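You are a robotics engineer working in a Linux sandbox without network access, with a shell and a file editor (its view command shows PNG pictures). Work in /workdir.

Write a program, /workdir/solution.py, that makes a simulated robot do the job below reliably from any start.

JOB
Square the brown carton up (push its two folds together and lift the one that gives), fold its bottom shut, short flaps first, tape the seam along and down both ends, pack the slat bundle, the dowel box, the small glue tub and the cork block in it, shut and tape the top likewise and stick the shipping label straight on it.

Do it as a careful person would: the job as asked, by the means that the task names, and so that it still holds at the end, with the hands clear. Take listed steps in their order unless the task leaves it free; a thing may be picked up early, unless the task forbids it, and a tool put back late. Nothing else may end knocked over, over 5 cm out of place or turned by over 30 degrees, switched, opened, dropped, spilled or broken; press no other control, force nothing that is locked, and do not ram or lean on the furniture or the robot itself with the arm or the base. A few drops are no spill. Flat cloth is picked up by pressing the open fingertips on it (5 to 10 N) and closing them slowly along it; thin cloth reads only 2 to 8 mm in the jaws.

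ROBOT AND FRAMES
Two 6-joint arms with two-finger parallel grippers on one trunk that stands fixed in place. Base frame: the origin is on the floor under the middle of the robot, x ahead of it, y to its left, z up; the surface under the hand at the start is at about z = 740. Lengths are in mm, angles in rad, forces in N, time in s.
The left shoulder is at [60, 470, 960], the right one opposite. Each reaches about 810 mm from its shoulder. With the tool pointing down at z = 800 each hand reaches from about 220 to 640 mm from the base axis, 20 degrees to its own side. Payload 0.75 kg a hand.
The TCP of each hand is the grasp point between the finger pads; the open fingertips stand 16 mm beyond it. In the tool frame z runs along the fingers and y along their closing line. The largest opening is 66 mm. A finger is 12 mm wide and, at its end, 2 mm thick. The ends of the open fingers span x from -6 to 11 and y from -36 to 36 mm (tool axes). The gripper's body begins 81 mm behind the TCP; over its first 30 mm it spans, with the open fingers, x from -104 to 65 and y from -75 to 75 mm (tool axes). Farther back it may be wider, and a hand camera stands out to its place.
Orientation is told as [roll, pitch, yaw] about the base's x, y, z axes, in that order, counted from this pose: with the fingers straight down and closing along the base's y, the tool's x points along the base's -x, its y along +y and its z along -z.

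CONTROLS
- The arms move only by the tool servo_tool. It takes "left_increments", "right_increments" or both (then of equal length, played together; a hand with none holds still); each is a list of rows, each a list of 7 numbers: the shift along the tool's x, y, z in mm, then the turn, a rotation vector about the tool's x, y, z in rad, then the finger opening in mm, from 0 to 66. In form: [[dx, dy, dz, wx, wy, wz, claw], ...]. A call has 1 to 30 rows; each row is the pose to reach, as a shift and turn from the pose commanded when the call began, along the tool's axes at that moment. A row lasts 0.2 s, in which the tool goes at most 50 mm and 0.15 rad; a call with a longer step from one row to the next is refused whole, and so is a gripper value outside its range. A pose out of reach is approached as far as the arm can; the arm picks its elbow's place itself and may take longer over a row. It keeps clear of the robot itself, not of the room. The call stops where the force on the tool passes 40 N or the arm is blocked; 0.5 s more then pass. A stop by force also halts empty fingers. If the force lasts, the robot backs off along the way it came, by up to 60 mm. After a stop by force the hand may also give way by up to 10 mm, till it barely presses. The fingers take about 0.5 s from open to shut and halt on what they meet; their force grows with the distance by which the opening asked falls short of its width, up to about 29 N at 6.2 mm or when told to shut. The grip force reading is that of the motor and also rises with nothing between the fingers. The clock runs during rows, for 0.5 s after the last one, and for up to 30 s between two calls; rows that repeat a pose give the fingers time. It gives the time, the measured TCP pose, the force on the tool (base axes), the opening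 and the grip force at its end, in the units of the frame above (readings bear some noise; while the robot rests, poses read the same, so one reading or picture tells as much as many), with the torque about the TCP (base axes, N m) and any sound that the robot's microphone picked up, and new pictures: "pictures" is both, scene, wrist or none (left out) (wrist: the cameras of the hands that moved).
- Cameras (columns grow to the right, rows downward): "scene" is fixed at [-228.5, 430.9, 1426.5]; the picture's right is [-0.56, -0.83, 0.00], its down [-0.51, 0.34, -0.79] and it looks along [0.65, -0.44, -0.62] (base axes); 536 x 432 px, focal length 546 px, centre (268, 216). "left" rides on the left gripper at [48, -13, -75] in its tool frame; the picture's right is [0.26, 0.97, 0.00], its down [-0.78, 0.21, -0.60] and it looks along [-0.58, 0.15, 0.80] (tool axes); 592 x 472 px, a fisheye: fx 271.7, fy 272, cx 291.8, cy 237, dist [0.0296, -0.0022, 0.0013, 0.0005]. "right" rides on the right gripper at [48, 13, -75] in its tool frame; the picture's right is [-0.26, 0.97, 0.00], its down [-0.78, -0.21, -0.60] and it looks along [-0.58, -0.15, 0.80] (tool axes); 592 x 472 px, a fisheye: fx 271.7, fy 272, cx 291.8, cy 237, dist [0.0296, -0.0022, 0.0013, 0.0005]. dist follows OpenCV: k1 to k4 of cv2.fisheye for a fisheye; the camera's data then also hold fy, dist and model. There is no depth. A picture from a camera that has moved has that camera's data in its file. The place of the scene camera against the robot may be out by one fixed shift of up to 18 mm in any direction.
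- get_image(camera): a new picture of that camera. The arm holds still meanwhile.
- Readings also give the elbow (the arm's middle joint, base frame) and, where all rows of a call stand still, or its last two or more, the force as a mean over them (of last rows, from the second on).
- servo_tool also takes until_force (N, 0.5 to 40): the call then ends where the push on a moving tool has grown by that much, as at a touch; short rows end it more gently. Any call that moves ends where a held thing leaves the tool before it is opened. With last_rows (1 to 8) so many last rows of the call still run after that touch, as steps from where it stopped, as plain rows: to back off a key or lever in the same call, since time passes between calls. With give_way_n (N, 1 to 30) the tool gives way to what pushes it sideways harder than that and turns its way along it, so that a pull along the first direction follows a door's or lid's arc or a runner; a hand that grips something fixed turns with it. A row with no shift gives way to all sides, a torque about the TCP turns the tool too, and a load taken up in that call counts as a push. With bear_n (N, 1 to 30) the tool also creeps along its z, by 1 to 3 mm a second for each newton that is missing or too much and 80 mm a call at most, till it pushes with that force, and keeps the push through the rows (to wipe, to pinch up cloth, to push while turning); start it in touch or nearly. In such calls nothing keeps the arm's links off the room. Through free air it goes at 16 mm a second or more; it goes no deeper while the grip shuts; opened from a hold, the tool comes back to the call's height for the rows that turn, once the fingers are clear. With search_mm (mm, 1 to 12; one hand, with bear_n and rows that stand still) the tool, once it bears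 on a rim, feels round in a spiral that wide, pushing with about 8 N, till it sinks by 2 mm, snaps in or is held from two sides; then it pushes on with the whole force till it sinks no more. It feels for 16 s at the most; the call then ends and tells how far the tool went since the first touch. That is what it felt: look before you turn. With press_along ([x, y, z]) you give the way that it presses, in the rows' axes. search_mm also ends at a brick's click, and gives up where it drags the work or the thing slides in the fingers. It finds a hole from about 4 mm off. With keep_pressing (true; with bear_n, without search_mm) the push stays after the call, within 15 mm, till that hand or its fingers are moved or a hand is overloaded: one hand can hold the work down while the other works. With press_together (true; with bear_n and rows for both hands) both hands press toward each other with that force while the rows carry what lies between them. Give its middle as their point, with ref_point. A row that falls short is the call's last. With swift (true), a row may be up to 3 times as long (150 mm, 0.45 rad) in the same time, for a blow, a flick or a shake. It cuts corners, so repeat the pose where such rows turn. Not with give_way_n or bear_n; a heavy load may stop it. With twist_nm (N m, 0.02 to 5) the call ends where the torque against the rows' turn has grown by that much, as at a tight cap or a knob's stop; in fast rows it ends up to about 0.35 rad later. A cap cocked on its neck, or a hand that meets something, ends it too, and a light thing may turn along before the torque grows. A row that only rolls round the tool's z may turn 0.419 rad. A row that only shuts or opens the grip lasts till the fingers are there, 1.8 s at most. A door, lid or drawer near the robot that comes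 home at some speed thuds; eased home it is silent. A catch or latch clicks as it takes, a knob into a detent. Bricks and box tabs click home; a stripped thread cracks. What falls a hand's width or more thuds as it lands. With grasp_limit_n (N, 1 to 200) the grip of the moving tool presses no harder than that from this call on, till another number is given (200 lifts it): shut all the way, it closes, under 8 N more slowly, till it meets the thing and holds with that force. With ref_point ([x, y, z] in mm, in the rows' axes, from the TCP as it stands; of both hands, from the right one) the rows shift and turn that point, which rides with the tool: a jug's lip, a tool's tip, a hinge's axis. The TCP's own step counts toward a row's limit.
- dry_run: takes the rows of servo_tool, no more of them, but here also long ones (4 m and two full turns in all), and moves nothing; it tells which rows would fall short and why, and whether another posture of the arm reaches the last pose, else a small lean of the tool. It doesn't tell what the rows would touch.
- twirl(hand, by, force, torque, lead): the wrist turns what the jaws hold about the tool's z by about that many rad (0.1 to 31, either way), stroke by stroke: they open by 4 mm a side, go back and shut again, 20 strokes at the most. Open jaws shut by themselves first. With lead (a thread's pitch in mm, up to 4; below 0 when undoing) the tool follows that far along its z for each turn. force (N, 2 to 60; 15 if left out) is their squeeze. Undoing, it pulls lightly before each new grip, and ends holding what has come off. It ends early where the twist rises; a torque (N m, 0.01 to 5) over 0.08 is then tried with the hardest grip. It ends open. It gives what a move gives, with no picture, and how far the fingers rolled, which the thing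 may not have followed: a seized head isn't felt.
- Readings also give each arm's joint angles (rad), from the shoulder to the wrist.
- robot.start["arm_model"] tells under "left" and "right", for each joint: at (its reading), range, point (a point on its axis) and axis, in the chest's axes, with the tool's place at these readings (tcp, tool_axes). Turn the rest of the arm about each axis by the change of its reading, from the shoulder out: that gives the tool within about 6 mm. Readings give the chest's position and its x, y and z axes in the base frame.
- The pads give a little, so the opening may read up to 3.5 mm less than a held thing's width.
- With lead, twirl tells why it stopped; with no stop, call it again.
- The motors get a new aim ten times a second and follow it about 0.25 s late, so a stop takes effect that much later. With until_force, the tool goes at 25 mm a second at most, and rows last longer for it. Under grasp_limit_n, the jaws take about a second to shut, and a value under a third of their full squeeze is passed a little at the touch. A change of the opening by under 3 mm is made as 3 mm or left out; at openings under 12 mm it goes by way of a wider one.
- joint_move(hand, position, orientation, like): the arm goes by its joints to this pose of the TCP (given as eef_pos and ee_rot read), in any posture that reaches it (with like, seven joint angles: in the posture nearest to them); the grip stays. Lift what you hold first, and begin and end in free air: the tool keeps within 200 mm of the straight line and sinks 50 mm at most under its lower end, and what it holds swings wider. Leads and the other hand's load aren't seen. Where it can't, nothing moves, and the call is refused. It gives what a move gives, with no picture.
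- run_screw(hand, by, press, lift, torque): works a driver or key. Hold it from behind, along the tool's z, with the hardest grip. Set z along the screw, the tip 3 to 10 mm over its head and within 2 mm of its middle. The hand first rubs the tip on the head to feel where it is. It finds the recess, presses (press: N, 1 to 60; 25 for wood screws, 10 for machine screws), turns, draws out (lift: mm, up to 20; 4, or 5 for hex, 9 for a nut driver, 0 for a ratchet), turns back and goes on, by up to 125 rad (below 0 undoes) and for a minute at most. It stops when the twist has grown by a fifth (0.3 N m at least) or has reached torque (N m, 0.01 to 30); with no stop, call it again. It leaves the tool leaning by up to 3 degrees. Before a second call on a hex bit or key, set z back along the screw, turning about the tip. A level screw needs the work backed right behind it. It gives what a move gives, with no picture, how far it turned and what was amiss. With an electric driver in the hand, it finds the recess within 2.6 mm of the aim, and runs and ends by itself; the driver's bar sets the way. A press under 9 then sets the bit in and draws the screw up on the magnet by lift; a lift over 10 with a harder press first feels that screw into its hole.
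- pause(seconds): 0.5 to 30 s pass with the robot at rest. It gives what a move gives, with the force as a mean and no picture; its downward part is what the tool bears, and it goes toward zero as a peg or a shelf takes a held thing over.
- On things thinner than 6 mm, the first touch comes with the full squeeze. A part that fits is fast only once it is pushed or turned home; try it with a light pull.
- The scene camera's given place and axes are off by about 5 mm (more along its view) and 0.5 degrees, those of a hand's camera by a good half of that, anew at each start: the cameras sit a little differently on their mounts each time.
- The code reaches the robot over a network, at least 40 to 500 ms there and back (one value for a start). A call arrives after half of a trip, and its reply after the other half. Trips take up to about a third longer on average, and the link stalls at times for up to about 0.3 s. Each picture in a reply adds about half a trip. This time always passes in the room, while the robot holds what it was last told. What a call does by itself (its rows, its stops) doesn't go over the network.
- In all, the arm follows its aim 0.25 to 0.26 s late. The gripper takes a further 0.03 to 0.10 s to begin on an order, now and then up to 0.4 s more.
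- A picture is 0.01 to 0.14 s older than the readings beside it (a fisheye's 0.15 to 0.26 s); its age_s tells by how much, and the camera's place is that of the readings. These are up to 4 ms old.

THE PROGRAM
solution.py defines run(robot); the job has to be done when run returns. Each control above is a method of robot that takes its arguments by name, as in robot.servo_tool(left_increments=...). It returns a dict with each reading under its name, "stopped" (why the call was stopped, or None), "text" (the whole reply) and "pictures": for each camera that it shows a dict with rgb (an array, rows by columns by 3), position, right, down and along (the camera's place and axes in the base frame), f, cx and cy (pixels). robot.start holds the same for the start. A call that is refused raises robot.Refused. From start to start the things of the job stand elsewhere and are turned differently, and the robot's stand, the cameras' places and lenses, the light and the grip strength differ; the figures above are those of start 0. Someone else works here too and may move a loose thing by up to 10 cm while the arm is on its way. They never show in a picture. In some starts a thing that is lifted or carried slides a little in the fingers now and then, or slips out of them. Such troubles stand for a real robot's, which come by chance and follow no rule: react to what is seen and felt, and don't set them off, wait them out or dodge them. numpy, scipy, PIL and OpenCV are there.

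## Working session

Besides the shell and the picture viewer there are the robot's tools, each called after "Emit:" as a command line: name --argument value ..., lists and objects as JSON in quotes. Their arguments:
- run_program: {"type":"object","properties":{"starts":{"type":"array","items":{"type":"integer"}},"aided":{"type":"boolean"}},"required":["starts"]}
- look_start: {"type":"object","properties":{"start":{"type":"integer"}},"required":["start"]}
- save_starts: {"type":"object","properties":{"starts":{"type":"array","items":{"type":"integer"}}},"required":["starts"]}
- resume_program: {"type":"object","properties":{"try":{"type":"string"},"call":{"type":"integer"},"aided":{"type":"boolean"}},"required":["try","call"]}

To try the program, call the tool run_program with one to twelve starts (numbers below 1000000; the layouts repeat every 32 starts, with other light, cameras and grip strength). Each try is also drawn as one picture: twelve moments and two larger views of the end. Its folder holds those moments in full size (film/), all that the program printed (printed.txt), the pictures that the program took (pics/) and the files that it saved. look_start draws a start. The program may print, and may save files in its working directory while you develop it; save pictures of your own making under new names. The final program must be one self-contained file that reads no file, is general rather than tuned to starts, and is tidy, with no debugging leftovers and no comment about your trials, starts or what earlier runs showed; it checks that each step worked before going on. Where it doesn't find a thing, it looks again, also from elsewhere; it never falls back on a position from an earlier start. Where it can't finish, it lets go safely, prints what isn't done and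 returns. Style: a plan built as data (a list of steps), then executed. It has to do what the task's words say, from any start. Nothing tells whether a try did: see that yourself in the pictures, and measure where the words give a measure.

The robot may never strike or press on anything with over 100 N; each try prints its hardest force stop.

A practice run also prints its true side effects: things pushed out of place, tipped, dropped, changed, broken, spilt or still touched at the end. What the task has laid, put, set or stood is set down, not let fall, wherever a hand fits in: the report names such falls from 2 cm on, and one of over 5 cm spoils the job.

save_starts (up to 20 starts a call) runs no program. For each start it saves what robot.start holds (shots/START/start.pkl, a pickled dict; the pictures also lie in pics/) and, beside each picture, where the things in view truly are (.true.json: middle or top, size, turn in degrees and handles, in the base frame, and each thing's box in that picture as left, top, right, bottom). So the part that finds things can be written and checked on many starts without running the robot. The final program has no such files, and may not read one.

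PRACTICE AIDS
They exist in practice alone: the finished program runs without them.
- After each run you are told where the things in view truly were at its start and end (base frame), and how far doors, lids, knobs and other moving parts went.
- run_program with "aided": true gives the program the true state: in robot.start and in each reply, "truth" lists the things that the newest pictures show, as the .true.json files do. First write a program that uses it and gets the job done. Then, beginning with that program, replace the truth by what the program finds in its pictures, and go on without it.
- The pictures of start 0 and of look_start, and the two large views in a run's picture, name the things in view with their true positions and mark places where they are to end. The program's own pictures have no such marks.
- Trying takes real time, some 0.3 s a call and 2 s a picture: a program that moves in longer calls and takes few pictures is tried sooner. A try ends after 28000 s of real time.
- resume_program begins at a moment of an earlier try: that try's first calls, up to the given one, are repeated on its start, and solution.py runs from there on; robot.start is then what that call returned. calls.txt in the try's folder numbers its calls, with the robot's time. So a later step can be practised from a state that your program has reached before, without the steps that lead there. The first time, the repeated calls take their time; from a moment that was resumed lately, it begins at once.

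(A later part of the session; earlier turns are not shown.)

View /workdir/v/a.png

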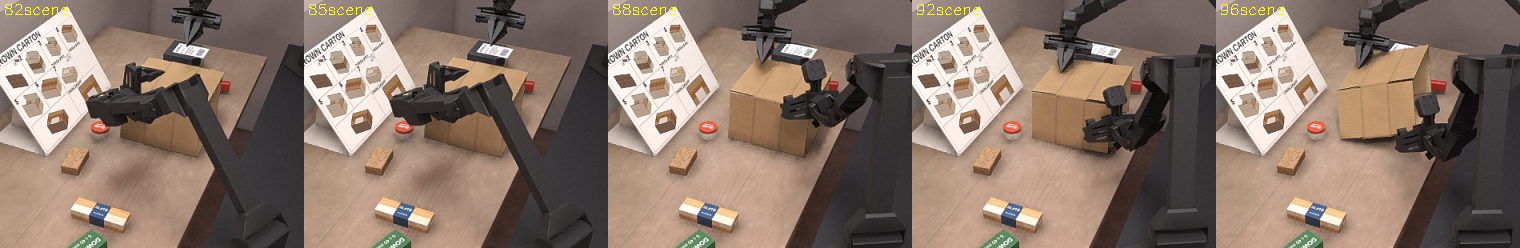

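```bash
cd /workdir && ls -la . src dev && wc -l src/* dev/*
```

```text
.:
total 136
drwxr-xr-x 10 agent agent  4096 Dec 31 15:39 .
drwxr-xr-x 22 root  root   4096 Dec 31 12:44 ..
drwxr-xr-x  2 agent agent  4096 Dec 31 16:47 __pycache__
-rw-r--r--  1 agent agent  3004 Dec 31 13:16 cal1.py
-rw-r--r--  1 agent agent  3983 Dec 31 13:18 cal2.py
-rw-r--r--  1 agent agent  2454 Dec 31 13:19 cal3.py
-rw-r--r--  1 agent agent  2960 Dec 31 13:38 cal4.py
-rw-r--r--  1 agent agent  2698 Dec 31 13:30 design.py
drwxr-xr-x  2 agent agent  4096 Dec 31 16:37 dev
-rw-r--r--  1 agent agent  1521 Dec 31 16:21 dry.py
-rw-r--r--  1 agent agent  1831 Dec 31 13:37 id1.py
-rwxr-xr-x  1 agent agent   145 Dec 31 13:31 mk.sh
-rw-r--r--  1 agent agent   747 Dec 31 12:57 mont.py
-rw-r--r--  1 agent agent  3867 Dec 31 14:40 o2.py
-rw-r--r--  1 agent agent  1026 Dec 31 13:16 off.py
-rwxr-xr-x  1 agent agent   152 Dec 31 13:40 out.sh
drwxr-xr-x  2 agent agent  4096 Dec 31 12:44 pics
drwxr-xr-x 40 agent agent  4096 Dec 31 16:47 runs
drwxr-xr-x 34 agent agent  4096 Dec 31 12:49 shots
-rw-r--r--  1 agent agent 39463 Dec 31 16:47 solution.py
drwxr-xr-x  2 agent agent  4096 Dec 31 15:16 src
drwxr-xr-x  3 agent agent  4096 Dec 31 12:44 start0
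drwxr-xr-x  2 agent agent  4096 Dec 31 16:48 v

dev:
total 72
drwxr-xr-x  2 agent agent 4096 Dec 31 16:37 .
drwxr-xr-x 10 agent agent 4096 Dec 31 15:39 ..
-rw-r--r--  1 agent agent 5125 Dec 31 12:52 base.py
-rw-r--r--  1 agent agent 5217 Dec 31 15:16 devtools.py
-rw-r--r--  1 agent agent 1237 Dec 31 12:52 e1.py
-rw-r--r--  1 agent agent  661 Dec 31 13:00 e2.py
-rw-r--r--  1 agent agent 1952 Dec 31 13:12 e3.py
-rw-r--r--  1 agent agent 4245 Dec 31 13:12 kin.py
-rw-r--r--  1 agent agent 4409 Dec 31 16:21 x0.py
-rw-r--r--  1 agent agent 2589 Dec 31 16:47 x1.py
-rw-r--r--  1 agent agent 2331 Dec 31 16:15 x1_square.py
-rw-r--r--  1 agent agent  806 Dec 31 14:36 x2.py
-rw-r--r--  1 agent agent 2707 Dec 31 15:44 x3.py
-rw-r--r--  1 agent agent 2356 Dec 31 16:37 x4.py

src:
total 44
drwxr-xr-x  2 agent agent  4096 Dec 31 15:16 .
drwxr-xr-x 10 agent agent  4096 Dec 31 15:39 ..
-rw-r--r--  1 agent agent  2292 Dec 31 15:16 a_geom.py
-rw-r--r--  1 agent agent 11530 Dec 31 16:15 b_robot.py
-rw-r--r--  1 agent agent  5309 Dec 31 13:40 c_view.py
-rw-r--r--  1 agent agent  6246 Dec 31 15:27 d_plan.py
-rw-r--r--  1 agent agent  1871 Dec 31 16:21 e_things.py
  110 src/a_geom.py
  235 src/b_robot.py
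  114 src/c_view.py
  138 src/d_plan.py
   40 src/e_things.py
   86 dev/base.py
   88 dev/devtools.py
   21 dev/e1.py
   13 dev/e2.py
   33 dev/e3.py
   72 dev/kin.py
   69 dev/x0.py
   32 dev/x1.py
   36 dev/x1_square.py
   11 dev/x2.py
   43 dev/x3.py
   33 dev/x4.py
 1174 total
```

```bash
cd /workdir && cat src/a_geom.py src/b_robot.py
```

```text
"""Squares up, tapes, packs, shuts and labels a carton with two arms.

Lengths are in mm and all poses are 4 x 4 matrices in the robot's base frame.
"""
import itertools

import cv2
import numpy as np
from scipy.optimize import least_squares

X, Y, Z = np.eye(3)
DOWN = np.diag([-1.0, 1.0, -1.0])


class Failure(Exception):
    """A step cannot be completed."""


# ---------------------------------------------------------------- geometry

def vec(*a):
    return np.array(a, float)


def norm(v):
    return np.linalg.norm(v, axis=-1)


def unit(v):
    v = np.asarray(v, float)
    return v / np.maximum(norm(v), 1e-12)[..., None]


def wrap(a, period=2 * np.pi):
    return (a + period / 2) % period - period / 2


def cosd(a):
    return np.cos(np.radians(a))


def sind(a):
    return np.sin(np.radians(a))


def from_rotvec(w):
    return cv2.Rodrigues(np.asarray(w, float))[0]


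def rotvec(R):
    return cv2.Rodrigues(np.ascontiguousarray(R[:3, :3]))[0].ravel()


def rot(axis, degrees):
    return from_rotvec(unit(axis) * np.radians(degrees))


def pose(p=(0, 0, 0), R=np.eye(3)):
    T = np.eye(4)
    T[:3, :3], T[:3, 3] = R, p
    return T


def shift(*p):
    return pose(np.hstack(p))


def turn(axis, degrees, about=(0, 0, 0)):
    R = rot(axis, degrees)
    return pose(about - R @ about, R)


def nudge(x):
    """A small motion: three shifts in mm and three turns in degrees."""
    return pose(x[:3], from_rotvec(np.radians(x[3:6])))


def inv(T):
    return pose(-T[:3, :3].T @ T[:3, 3], T[:3, :3].T)


def apply(T, P):
    return np.asarray(P, float) @ T[:3, :3].T + T[:3, 3]


def blend(A, B, t):
    w = rotvec(A[:3, :3].T @ B[:3, :3])
    return pose(A[:3, 3] + t * (B[:3, 3] - A[:3, 3]), A[:3, :3] @ from_rotvec(w * t))


def gap(A, B):
    """Distance and angle (degrees) between two poses."""
    return norm(A[:3, 3] - B[:3, 3]), np.degrees(norm(rotvec(inv(A) @ B)))


def axes(z, x=None, y=None):
    """The rotation with this z axis whose x (or y) axis is nearest to the one given."""
    z = unit(z)
    y = unit(np.cross(z, x)) if y is None else unit(np.cross(z, np.cross(y, z)))
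    return np.c_[np.cross(y, z), y, z]


def heading(v):
    return np.degrees(np.arctan2(v[1], v[0]))


def planar(x, y, yaw, z=0.0):
    return pose((x, y, z), rot(Z, yaw))


# ---------------------------------------------------------------- robot

TIP = 16.0


def tip_at(p, R):
    """The tool pose that puts the fingertips' midpoint at p."""
    return pose(p, R) @ shift(0, 0, -TIP)


class Arm:
    """Kinematics, calibration and the commanded and measured state of one arm."""

    JOINTS = [0, 1, 3, 4, 5, 6]
    SAG = vec(0.7, 0.15, 0.165, 0.7, 0.45, 3.0)  # degrees per N m
    FRICTION = vec(0.29, 0.15, 0.34, 0.11, 0.03, 0.22)  # degrees
    LOAD_FRICTION = vec(0, 0.075, 0.035, 0, 0.15, 0)  # degrees per N m

    def __init__(self, name, start):
        self.name, self.side = name, 1 if name == "left" else -1
        model = start["arm_model"][name]
        at, points, dirs, self.limits = (np.array(model[k], float)[self.JOINTS]
                                         for k in ("at", "point", "axis", "range"))
        self.shoulder = points[1] + np.round(start["chest position"])
        upper = points[2] - points[1]
        self.upper, self.fore = norm(upper), norm(points[4] - points[2])
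        self.hand = norm(model["tcp"] - points[4])
        self.crank = np.arctan2(upper @ np.cross(dirs[1], Z), upper[2]) - at[1]
        s = np.sign(dirs[0, 2])
        self.signs = vec(s, 1, 1, s, 1, s)
        self.offset = np.zeros(6)
        self.trim = np.zeros(6)
        self.read(start)
        self.mount = inv(self.reading) @ camera_pose(start["pictures"][name])
        self.mount_error = np.eye(4)
        self.load, self.cargo = (0.0, vec(0, 0, 0)), np.zeros((0, 4))
        self.opening = float(np.clip(self.width, 0, 66))
        self.resync()

    def read(self, reply):
        get = lambda key: np.array(reply[f"{self.name}_{key}"], float)
        roll, pitch, yaw = np.degrees(get("ee_rot"))
        self.reading = pose(get("eef_pos"), rot(Z, yaw) @ rot(Y, pitch) @ rot(X, roll) @ DOWN)
        self.joints = get("joint angles")[self.JOINTS]
        self.force, self.torque = get("contact_force"), get("ft_torque")
        self.width, self.squeeze = float(get("width")), float(get("gripper_force"))

    def resync(self):
        """Takes the place where the arm is as the place where it is meant to be."""
        self.q, self.aim = self.joints + self.offset, self.now
        self.trim, self.drag, self.sent = np.zeros(6), np.zeros(6), self.q
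        self.command, self.synced = self.reading, False
        self.push = np.zeros(3)

    def motor_pose(self, q):
        """The pose to ask for so that, sagging and dragging, the joints come to q."""
        T, points, dirs = self.chain(q)
        masses = ((1, 0.8, 0.3 * points[1] + 0.7 * points[2]), (2, 0.73, 0.37 * points[2] + 0.63 * points[4]),
                  (5, 0.7, apply(T, (-10, 0, -110))), (5, self.load[0], apply(T, self.load[1])))
        weight = np.zeros(6)
        for last, kg, centre in masses:
            lever = (centre - points)[:last + 1]
            weight[:last + 1] += 0.00981 * kg * (lever[:, 0] * dirs[:last + 1, 1] - lever[:, 1] * dirs[:last + 1, 0])
        weight -= 0.001 * (np.cross(apply(T, Z * TIP) - points, self.push) * dirs).sum(1)
        q = q + self.trim
        self.drag, self.sent = np.clip(self.drag + (q - self.sent) / 0.001, -1, 1), q
        friction = (self.FRICTION + self.LOAD_FRICTION * abs(weight)) * self.drag
        return self.fk(q - self.offset + np.radians(friction - self.SAG * weight))

    def corrected(self, reading, joints, offset):
        return self.fk(joints + offset) @ inv(self.fk(joints)) @ reading

    @property
    def now(self):
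        return self.corrected(self.reading, self.joints, self.offset)

    def chain(self, q):
        """The tool pose, a point on each joint's axis and these axes."""
        R, p, points, dirs = np.eye(3), self.shoulder, [], []
        links = (0 * Z, self.upper * vec(np.sin(self.crank), 0, np.cos(self.crank)),
                 0 * Z, self.fore * Z, 0 * Z, self.hand * Z)
        for angle, sign, about_z, link in zip(q * self.signs, self.signs, (1, 0, 0, 1, 0, 1), links):
            c, s = np.cos(angle), np.sin(angle)
            points.append(p)
            dirs.append(R[:, 1 + about_z] * sign)
            R = R @ (((c, -s, 0), (s, c, 0), (0, 0, 1)) if about_z else ((c, 0, s), (0, 1, 0), (-s, 0, c)))
            p = p + R @ link
        return pose(p, R), np.array(points), np.array(dirs)

    def fk(self, q):
        return self.chain(q)[0]

    def jacobian(self, q):
        T, points, dirs = self.chain(q)
        return T, np.r_[np.cross(dirs, T[:3, 3] - points).T, dirs.T]

    def slack(self, q):
        """How far (rad) the nearest joint is from its limit."""
        return min((q - self.offset - self.limits[:, 0]).min(), (self.limits[:, 1] - q + self.offset).min())

    def postures(self, T):
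        """All joint angles within the limits that reach this pose."""
        w = T[:3, 3] - T[:3, 2] * self.hand - self.shoulder
        c = (w @ w - self.upper ** 2 - self.fore ** 2) / (2 * self.upper * self.fore)
        if abs(c) > 1:
            return []
        bend, waist = np.arccos(c), np.arctan2(w[1], w[0])
        lean = np.arctan2(np.hypot(w[0], w[1]), w[2]) - np.arctan2(self.fore * np.sin(bend), self.upper + self.fore * c)
        M = (from_rotvec(Z * waist) @ from_rotvec(Y * (lean + bend))).T @ T[:3, :3]
        a, b, d = np.arctan2(M[1, 2], M[0, 2]), np.arccos(np.clip(M[2, 2], -1, 1)), np.arctan2(M[2, 1], -M[2, 0])
        found = [vec(waist, lean - self.crank, bend + self.crank, *wrist) * self.signs
                 for wrist in ((a, b, d), (wrap(a + np.pi), -b, wrap(d + np.pi)))]
        return [q for q in found if self.slack(q) > 0]

    def follow(self, T, q):
        """The joint angles for a pose close to that of q."""
        weights = vec(1, 1, 1, 200, 200, 200)
        for _ in range(30):
            at, J = self.jacobian(q)
            miss = np.r_[T[:3, 3] - at[:3, 3], rotvec(T[:3, :3] @ at[:3, :3].T)] * weights
            if norm(miss) < 0.2:
                break
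            J = J * weights[:, None]
            q = q + np.linalg.solve(J.T @ J + 30 * np.eye(6), J.T @ miss)
        if norm(miss) > 3 or self.slack(q) < 0:
            raise Failure(f"the {self.name} hand cannot reach {T[:3, 3].round()} {q.round(2)}")
        return q


class Robot:
    """Moves both arms to true poses and takes pictures whose cameras are placed truly."""

    def __init__(self, link):
        self.link = link
        self.left, self.right = Arm("left", link.start), Arm("right", link.start)
        self.arms = (self.left, self.right)
        self.scene_pose = camera_pose(link.start["pictures"]["scene"])

    def other(self, arm):
        return self.right if arm is self.left else self.left

    def call(self, control, **arguments):
        reply = getattr(self.link, control)(**arguments)
        if "left_eef_pos" in reply:
            for arm in self.arms:
                arm.read(reply)
        return reply

    def look(self, arm=None):
        name = arm.name if arm else "scene"
        picture = self.call("get_image", camera=name)["pictures"][name]
        if arm is None:
            return View(picture, self.scene_pose)
        return View(picture, arm.corrected(camera_pose(picture), arm.joints, arm.offset) @ arm.mount_error, arm)

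    def jump(self, arm, q):
        """Moves through free air by an absolute order, after which the commanded pose is known exactly."""
        arm.trim = np.zeros(6)
        T = arm.motor_pose(q)
        R = T[:3, :3] @ DOWN
        angles = vec(np.arctan2(R[2, 1], R[2, 2]), -np.arcsin(R[2, 0]), np.arctan2(R[1, 0], R[0, 0]))
        self.call("joint_move", hand=arm.name, position=T[:3, 3].tolist(), orientation=angles.tolist(),
                  like=np.insert(q, 2, 0).tolist())
        arm.command, arm.q, arm.aim, arm.synced = T, q, arm.fk(q), True

    def play(self, tracks, **options):
        """Runs rows of (joint angles, opening, push) for one or both arms; tells why it stopped, if it did."""
        count = max(len(rows) for rows in tracks.values())
        for first in range(0, count, 30):
            arguments, ends = dict(options), {}
            for arm, rows in tracks.items():
                increments = arguments[arm.name + "_increments"] = []
                for q, opening, arm.push in (rows + rows[-1:] * (count - len(rows)))[first:first + 30]:
                    ends[arm] = (arm.motor_pose(q), q, opening)
                    step = inv(arm.command) @ ends[arm][0]
                    increments.append([*step[:3, 3].tolist(), *rotvec(step).tolist(), float(opening)])
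            reply = self.call("servo_tool", **arguments)
            stopped = reply["stopped"] or ("out of reach" if "out of reach" in reply["text"] else None)
            for arm, (arm.command, arm.q, arm.opening) in ends.items():
                arm.aim = arm.fk(arm.q)
                if stopped:
                    arm.resync()
            if stopped:
                return stopped
        return None

    def move(self, paths, step=30.0, hold=0, **options):
        """Moves along straight lines through waypoints: a pose, an opening, a push (N) or a tuple of these."""
        tracks = {arm: [(arm.q, arm.opening, arm.push)] for arm in paths}
        for waypoints in zip(*paths.values()):
            legs, n = {}, 1
            for arm, waypoint in zip(paths, waypoints):
                q, opening, push = tracks[arm][-1]
                goal = [opening, push, arm.fk(q)]
                for part in waypoint if isinstance(waypoint, tuple) else (waypoint,):
                    goal[np.ndim(part)] = part
                lengths = vec(*gap(arm.fk(q), goal[2]), norm(goal[1] - push)) / (step, min(6.0, step / 2), 3)
                legs[arm], n = goal, max(n, int(np.ceil(lengths.max() - 0.05)))
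            for arm, (opening, push, goal) in legs.items():
                q, _, before = tracks[arm][-1]
                T = arm.fk(q)
                for t in np.arange(1, n + 1) / n:
                    q = arm.follow(blend(T, goal, t), q)
                    tracks[arm].append((q, opening, before + t * (push - before)))
        return self.play({arm: rows[1:] + rows[-1:] * hold for arm, rows in tracks.items()}, **options)

    def go(self, arm, *waypoints, **options):
        return self.move({arm: waypoints}, **options)

    def swing(self, routes, hold=0, step=34.0):
        """Moves by the joints through lists of joint angles."""
        tracks = {}
        for arm, route in routes.items():
            rows, q = [], arm.q
            for goal in route:
                samples = [arm.fk(q + (goal - q) * t) for t in np.linspace(0, 1, 11)]
                worst = np.max([gap(a, b) for a, b in zip(samples, samples[1:])], axis=0) * 10
                n = int(max(worst[0] / step, worst[1] / 6.0, abs(goal - q).max() / 0.14)) + 1
                rows += [(q + (goal - q) * i / n, arm.opening, arm.push) for i in range(1, n + 1)]
                q = goal
            tracks[arm] = rows + rows[-1:] * hold
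        return self.play(tracks)

    def settle(self, *arms, within=1.5):
        """Trims the commands until the soft joints hold the tools where they are meant to be."""
        for _ in range(4):
            off = [arm for arm in arms if max(gap(arm.now, arm.aim) / vec(1, 0.7)) > within]
            if not off:
                break
            for arm in off:
                miss = arm.q - arm.follow(arm.now, arm.q)
                arm.trim = np.clip(arm.trim + miss, -0.06, 0.06)
            self.play({arm: [(arm.q, arm.opening, arm.push)] * 2 for arm in off})
```

```bash
cd /workdir && cat src/c_view.py src/d_plan.py src/e_things.py
```

```text
# ---------------------------------------------------------------- cameras

def camera_pose(picture):
    R = np.c_[picture["right"], picture["down"], picture["along"]]
    return pose(picture["position"], from_rotvec(rotvec(R)))


class View:
    """A picture together with its camera's lens and pose."""

    def __init__(self, picture, T, arm=None):
        self.rgb, self.T, self.arm = np.asarray(picture["rgb"], np.uint8), T, arm
        self.focal = vec(picture["f"], picture.get("fy", picture["f"]))
        self.centre = vec(picture["cx"], picture["cy"]) - 0.5
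        self.fisheye = np.r_[picture["dist"][::-1], 1] if picture.get("model") == "fisheye" else None
        if arm:
            self.reading, self.joints = camera_pose(picture), arm.joints

    @property
    def eye(self):
        return self.T[:3, 3]

    def project(self, P):
        q = (np.asarray(P, float) - self.eye) @ self.T[:3, :3]
        if self.fisheye is None:
            scale = 1 / np.maximum(q[..., 2], 1e-3)
        else:
            r = norm(q[..., :2]) + 1e-9
            angle = np.arctan2(r, q[..., 2])
            scale = angle * np.polyval(self.fisheye, angle ** 2) / r
        return self.centre + self.focal * q[..., :2] * scale[..., None]

    def own_rays(self, uv):
        xy = (np.asarray(uv, float) - self.centre) / self.focal
        r = norm(xy)[..., None] + 1e-9
        angle = np.arctan(r)
        if self.fisheye is not None:
            for _ in range(8):
                angle = r / np.polyval(self.fisheye, angle ** 2)
        return np.concatenate([xy / r * np.sin(angle), np.cos(angle)], -1)

    def rays(self, uv):
        return self.own_rays(uv) @ self.T[:3, :3].T

    def on_plane(self, uv, z):
        v = self.rays(uv)
        return self.eye + v * ((z - self.eye[2]) / v[..., 2])[..., None]

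    def features(self):
        """Rays (camera axes) and descriptors of corners away from the dark robot."""
        dark = (cv2.GaussianBlur(self.rgb, (0, 0), 1).max(2) < 70).astype(np.uint8)
        dark = cv2.dilate(cv2.morphologyEx(dark, cv2.MORPH_OPEN, np.ones((7, 7))), np.ones((13, 13)))
        sift = cv2.SIFT_create(nfeatures=900, contrastThreshold=0.015)
        spots, codes = sift.detectAndCompute(cv2.cvtColor(self.rgb, cv2.COLOR_RGB2GRAY), 1 - dark)
        fine = [i for i, spot in enumerate(spots) if spot.size < 9]
        if len(fine) < 2:
            return np.eye(3), np.zeros((3, 128))
        uv = np.array([spots[i].pt for i in fine]) - 0.25
        return self.own_rays(uv), np.sqrt(codes[fine] / codes[fine].sum(1, keepdims=True))


def match_views(views):
    """Pairs of rays that see the same corner, with the numbers of their views."""
    features = [view.features() for view in views]
    pairs = []
    for i, (rays_i, codes_i) in enumerate(features):
        for j, (rays_j, codes_j) in enumerate(features[:i]):
            likeness = codes_i @ codes_j.T
            best = likeness.argmax(1)
            second, first = np.partition(likeness, -2, axis=1)[:, -2:].T
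            mutual = likeness.argmax(0)[best] == np.arange(len(best))
            good = mutual & (1 - first < 0.5 * (1 - second)) & (first > 0.93)
            pairs += [(i, j, *a, *b) for a, b in zip(rays_i[good], rays_j[best[good]])]
    pairs = np.reshape(pairs, (-1, 8))
    return pairs[:, 0].astype(int), pairs[:, 1].astype(int), pairs[:, 2:5], pairs[:, 5:]


def calibrate(robot, views):
    """Finds joint offsets and camera mounts that make the views agree; gives the count of matches."""
    first, second, rays_a, rays_b = match_views(views)
    spread = np.r_[np.tile([1, 1, 1, 3, 2, 3, 2, 2, 4, 0.25, 0.25, 0.25], 2), 12, 12, 12, 0.5, 0.5, 0.5]

    def place(view, x):
        if view.arm is None:
            return robot.scene_pose @ nudge(x[24:])
        y = x[:12] if view.arm is robot.left else x[12:24]
        return view.arm.corrected(view.reading, view.joints, np.radians(y[:6])) @ nudge(y[6:])

    def misses(x):
        T = np.array([place(view, x) for view in views])
        a = np.einsum("nij,nj->ni", T[first, :3, :3], rays_a)
        b = np.einsum("nij,nj->ni", T[second, :3, :3], rays_b)
        base = T[first, :3, 3] - T[second, :3, 3]
        na, nb = np.cross(base, a), np.cross(base, b)
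        return 272 * (na * b).sum(1) / np.sqrt((na ** 2 + nb ** 2).sum(1) + 1)

    x = np.zeros(len(spread))
    for scale in (20, 10, 5, 3, 2, 1.2, 0.8, 0.6, 0.5, 0.5, 0.5, 0.5):
        miss = misses(x)
        J = np.array([misses(x + 0.01 * e) - miss for e in np.eye(len(x))]).T / 0.01
        JW = J.T / (scale ** 2 + miss ** 2) / 4
        x -= np.linalg.solve(JW @ J + np.diag(spread ** -2.0), JW @ miss + x / spread ** 2)
    agreed = abs(misses(x)) < 0.8
    for view, T in [(view, place(view, x)) for view in views]:
        view.T = T
    robot.scene_pose = robot.scene_pose @ nudge(x[24:])
    for arm, y in zip(robot.arms, (x[:12], x[12:24])):
        arm.q = arm.q - arm.offset + np.radians(y[:6])
        arm.offset, arm.mount_error, arm.aim, arm.sent = np.radians(y[:6]), nudge(y[6:]), arm.fk(arm.q), arm.q
    seen = np.bincount(np.r_[first[agreed], second[agreed]], minlength=len(views))
    print("cal", x.round(2), seen, np.median(abs(miss)))  #dev
    return min(sum(n for n, view in zip(seen, views) if view.arm is arm) for arm in robot.arms)



# ---------------------------------------------------------------- planning

HOME = vec(0.15, -0.26, 2.0, 0, 1.2, 0.14)
TABLE = 740.0
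PLATFORM = (shift(0, 0, 735), vec(370, 1400, 200))
TABLE_TOP = (shift(700, 0, TABLE - 50), vec(1050, 2400, 100))


class Solids:
    """A set of boxes, each given as the pose of its middle and its size."""

    def __init__(self, boxes):
        boxes = [PLATFORM, TABLE_TOP, *boxes]
        self.T = np.array([inv(T) for T, _ in boxes])
        self.half = np.array([size for _, size in boxes])[:, None] / 2

    def distance(self, balls):
        out = abs(balls[:, :3] @ self.T[:, :3, :3].transpose(0, 2, 1) + self.T[:, None, :3, 3]) - self.half
        return (norm(np.maximum(out, 0)) + np.minimum(out.max(2), 0) - balls[:, 3]).min()


def ball_distance(a, b):
    return (norm(a[:, None, :3] - b[:, :3]) - a[:, None, 3] - b[:, 3]).min()


HAND_BALLS = np.array([(x, y, z, 12) for x, z in ((-15, -93), (15, -93), (-20, -112), (20, -112))
                       for y in (-64, -42, -20, 0, 20, 42, 64)]
                      + [(x, y, z, 21) for x, z in ((-77, -112), (-92, -117)) for y in (-7, 7)]
                      + [(-48, 0, -126, 20), (52, 9, -78, 15), (52, -9, -78, 15), (40, 0, -96, 18)]
                      + [(0, 0, z, 34) for z in (-125, -160, -200)], float)
FINGER_BALLS = np.array([(x * (5 + 0.13 * d), y * (1 + 0.185 * d), TIP - d, 1 + 0.185 * min(d, 70))
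                         for d in (3, 9, 17, 27, 40, 56, 78) for x in (-1, 1) for y in (-1, 1)])


def arm_balls(arm, q, opening):
    """Balls that fill the arm: first those of the fingers, then those of all the rest."""
    T, points, _ = arm.chain(q)
    balls = np.r_[FINGER_BALLS + np.outer(np.sign(FINGER_BALLS[:, 1]), (0, opening / 2, 0, 0)), HAND_BALLS]
    balls[:, :3] = apply(T, balls[:, :3])
    links = np.r_[np.linspace(points[4], points[2], 8)[1:], np.linspace(points[2], points[1], 6)[1:4]]
    return np.r_[balls, np.c_[links, [34] * 5 + [42] * 5]]


def ease(arm, q):
    """How far a posture is from joint limits and singularities, on the scale of a clearance in mm."""
    return min(120 * arm.slack(q) - 4, 60 * abs(q[4]) - 8, 50 * q[2] - 8)


def rate(arm, path, opening, scenes):
    """The best margin with which the arm can follow these poses, and its postures on the way."""
    tracks = [[q] for q in arm.postures(path[0])]
    for T in path[1:]:
        postures = arm.postures(T) if tracks else []
        tracks = [qs + [q] for qs in tracks for q in postures if q[4] * qs[-1][4] > 0 and abs(q - qs[-1]).max() < 1.5]
    best = (-np.inf, None)
    for qs in tracks:
        margins = [(ease(arm, q), scene.distance(arm_balls(arm, q, opening)[len(FINGER_BALLS):]))
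                   for q, scene in zip(qs, scenes)]
        best = max(best, (np.min(margins) + 0.02 * np.min(margins, 0).sum(), qs), key=lambda b: b[0])
    return best


def choose(options, scenes, enough=20.0):
    """Picks a path for each arm from {arm: (opening, paths)}; earlier paths win if their margin is enough.

    Gives the margin and {arm: (number of the path, postures)}.
    """
    ranked = []
    for arm, (opening, paths) in options.items():
        rated = [(*rate(arm, path, opening, scenes), i) for i, path in enumerate(paths)]
        rated = [(min(m, enough) - 2 * i / len(paths), i, qs) for m, qs, i in rated if qs]
        ranked.append([(m, i, qs, [arm_balls(arm, q, opening) for q in qs])
                       for m, i, qs in sorted(rated, key=lambda r: -r[0])[:40 if len(options) > 1 else 1]])
    best = (-np.inf, None)
    for combination in sorted(itertools.product(*ranked), key=lambda c: sorted(-r[0] for r in c)[::-1]):
        margin = min(r[0] for r in combination)
        if margin <= best[0]:
            break
        if len(combination) > 1:
            margin = min(margin, min(map(ball_distance, combination[0][3], combination[1][3])) - 8)
        if margin > best[0]:
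            best = (margin, {arm: r[1:3] for arm, r in zip(options, combination)})
    return best


def route(robot, arm, goal, scene):
    """Postures by way of which the arm and its cargo get to the goal without touching anything."""
    other = robot.other(arm)
    others = np.r_[arm_balls(other, other.q, other.width), cargo_balls(other, other.q)]

    def clearance(q):
        balls = np.r_[arm_balls(arm, q, arm.width), cargo_balls(arm, q)]
        return min(scene.distance(balls), ball_distance(balls, others) - 8)

    ends = [(q, clearance(q) - 1) for q in (arm.q, goal)]

    def free(a, b):
        steps = np.linspace(a, b, int(abs(b - a).max() / 0.04) + 2)
        return all(clearance(q) > min(20, *(c + 15 * abs(q - end).max() for end, c in ends))
                   for q in (*steps[3::6], *steps))

    def length(via):
        return abs(np.diff([arm.q, *via, goal], axis=0) * (2, 2, 2, 1, 1, 0.5)).max(1).sum()

    if free(arm.q, goal):
        return [goal]
    dice = np.random.default_rng(0)
    detours = [[np.clip(arm.q + (goal - arm.q) * t + size * dice.normal((0, -0.3, -0.1, 0, 0, 0), 0.3),
                        arm.limits[:, 0] + 0.2, arm.limits[:, 1] - 0.2) for t in ts]
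               for size in dice.uniform(0.2, 1.8, 250) for ts in ([dice.uniform(size=6)], [0, 1])]
    for via in sorted(detours, key=length):
        if all(map(free, [arm.q, *via], [*via, goal])):
            return [*via, goal]
    return None


def cargo_balls(arm, q):
    return np.c_[apply(arm.fk(q), arm.cargo[:, :3]), arm.cargo[:, 3]]


def travel(robot, arm, goal, scene):
    """Takes the arm through free air to a posture; wrist flips are left to the joint control."""
    legs = route(robot, arm, goal, scene)
    if legs is None:
        raise Failure(f"the {arm.name} arm finds no free way")
    for q in legs:
        if not arm.synced:
            robot.jump(arm, arm.q)
        steps = np.linspace(arm.q, q, 40)
        straight = np.flatnonzero(abs(steps[:, 4]) < 0.3)
        stopped = None
        if len(straight):
            stopped = straight[0] and robot.swing({arm: [steps[straight[0]]]})
            if not stopped:
                robot.jump(arm, steps[straight[-1]])
        if stopped or robot.swing({arm: [q]}):
            raise Failure(f"the {arm.name} arm was stopped on its way")


# ---------------------------------------------------------------- things

LENGTH, WIDTH, HEIGHT, FLAP, BOARD = 220.0, 150.0, 91.0, 75.0, 3.5


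class Carton:
    """The carton's middle (x along its length, z toward the end being worked on) and the angles of its creases."""

    def __init__(self, T, corner=2.0, flaps=np.zeros(8)):
        self.T, self.corner, self.flaps = T, corner, np.array(flaps, float)

    def changed(self, **state):
        return Carton(**{**vars(self), **state})

    def folded(self, short, long):
        return self.changed(flaps=np.r_[long, short, long, short, self.flaps[4:]])

    def turned_over(self):
        """The same carton, told from its other end."""
        return Carton(self.T @ turn(X, 180), 180 - self.corner, self.flaps[[6, 5, 4, 7, 2, 1, 0, 3]])

    def walls(self):
        """For each wall the middle of its inner face, with y pointing outward, and its length."""
        along, across = LENGTH / 2 * X, WIDTH / 2 * vec(cosd(self.corner), sind(self.corner), 0)
        corners = [along + across, along - across, -along - across, -along + across]
        return [(self.T @ pose((a + b) / 2, axes(Z, x=b - a)), norm(b - a))
                for a, b in zip(np.roll(corners, 1, 0), corners)]

    def boxes(self):
        """The four walls, the four upper flaps and the four lower flaps."""
        walls, flaps = [], ([], [])
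        for i, (T, length) in enumerate(self.walls()):
            middle, height = T @ shift(0, BOARD / 2, 0), HEIGHT - 2 * BOARD * (i % 2)
            walls.append((middle, vec(length, BOARD, height)))
            for end, up in enumerate((1, -1)):
                hinge = middle @ pose(Z * up * height / 2, rot(X, up * self.flaps[4 * end + i]))
                flaps[end].append((hinge @ shift(0, 0, up * FLAP / 2), vec(length - 6, BOARD, FLAP)))
        return walls + flaps[0] + flaps[1]
```

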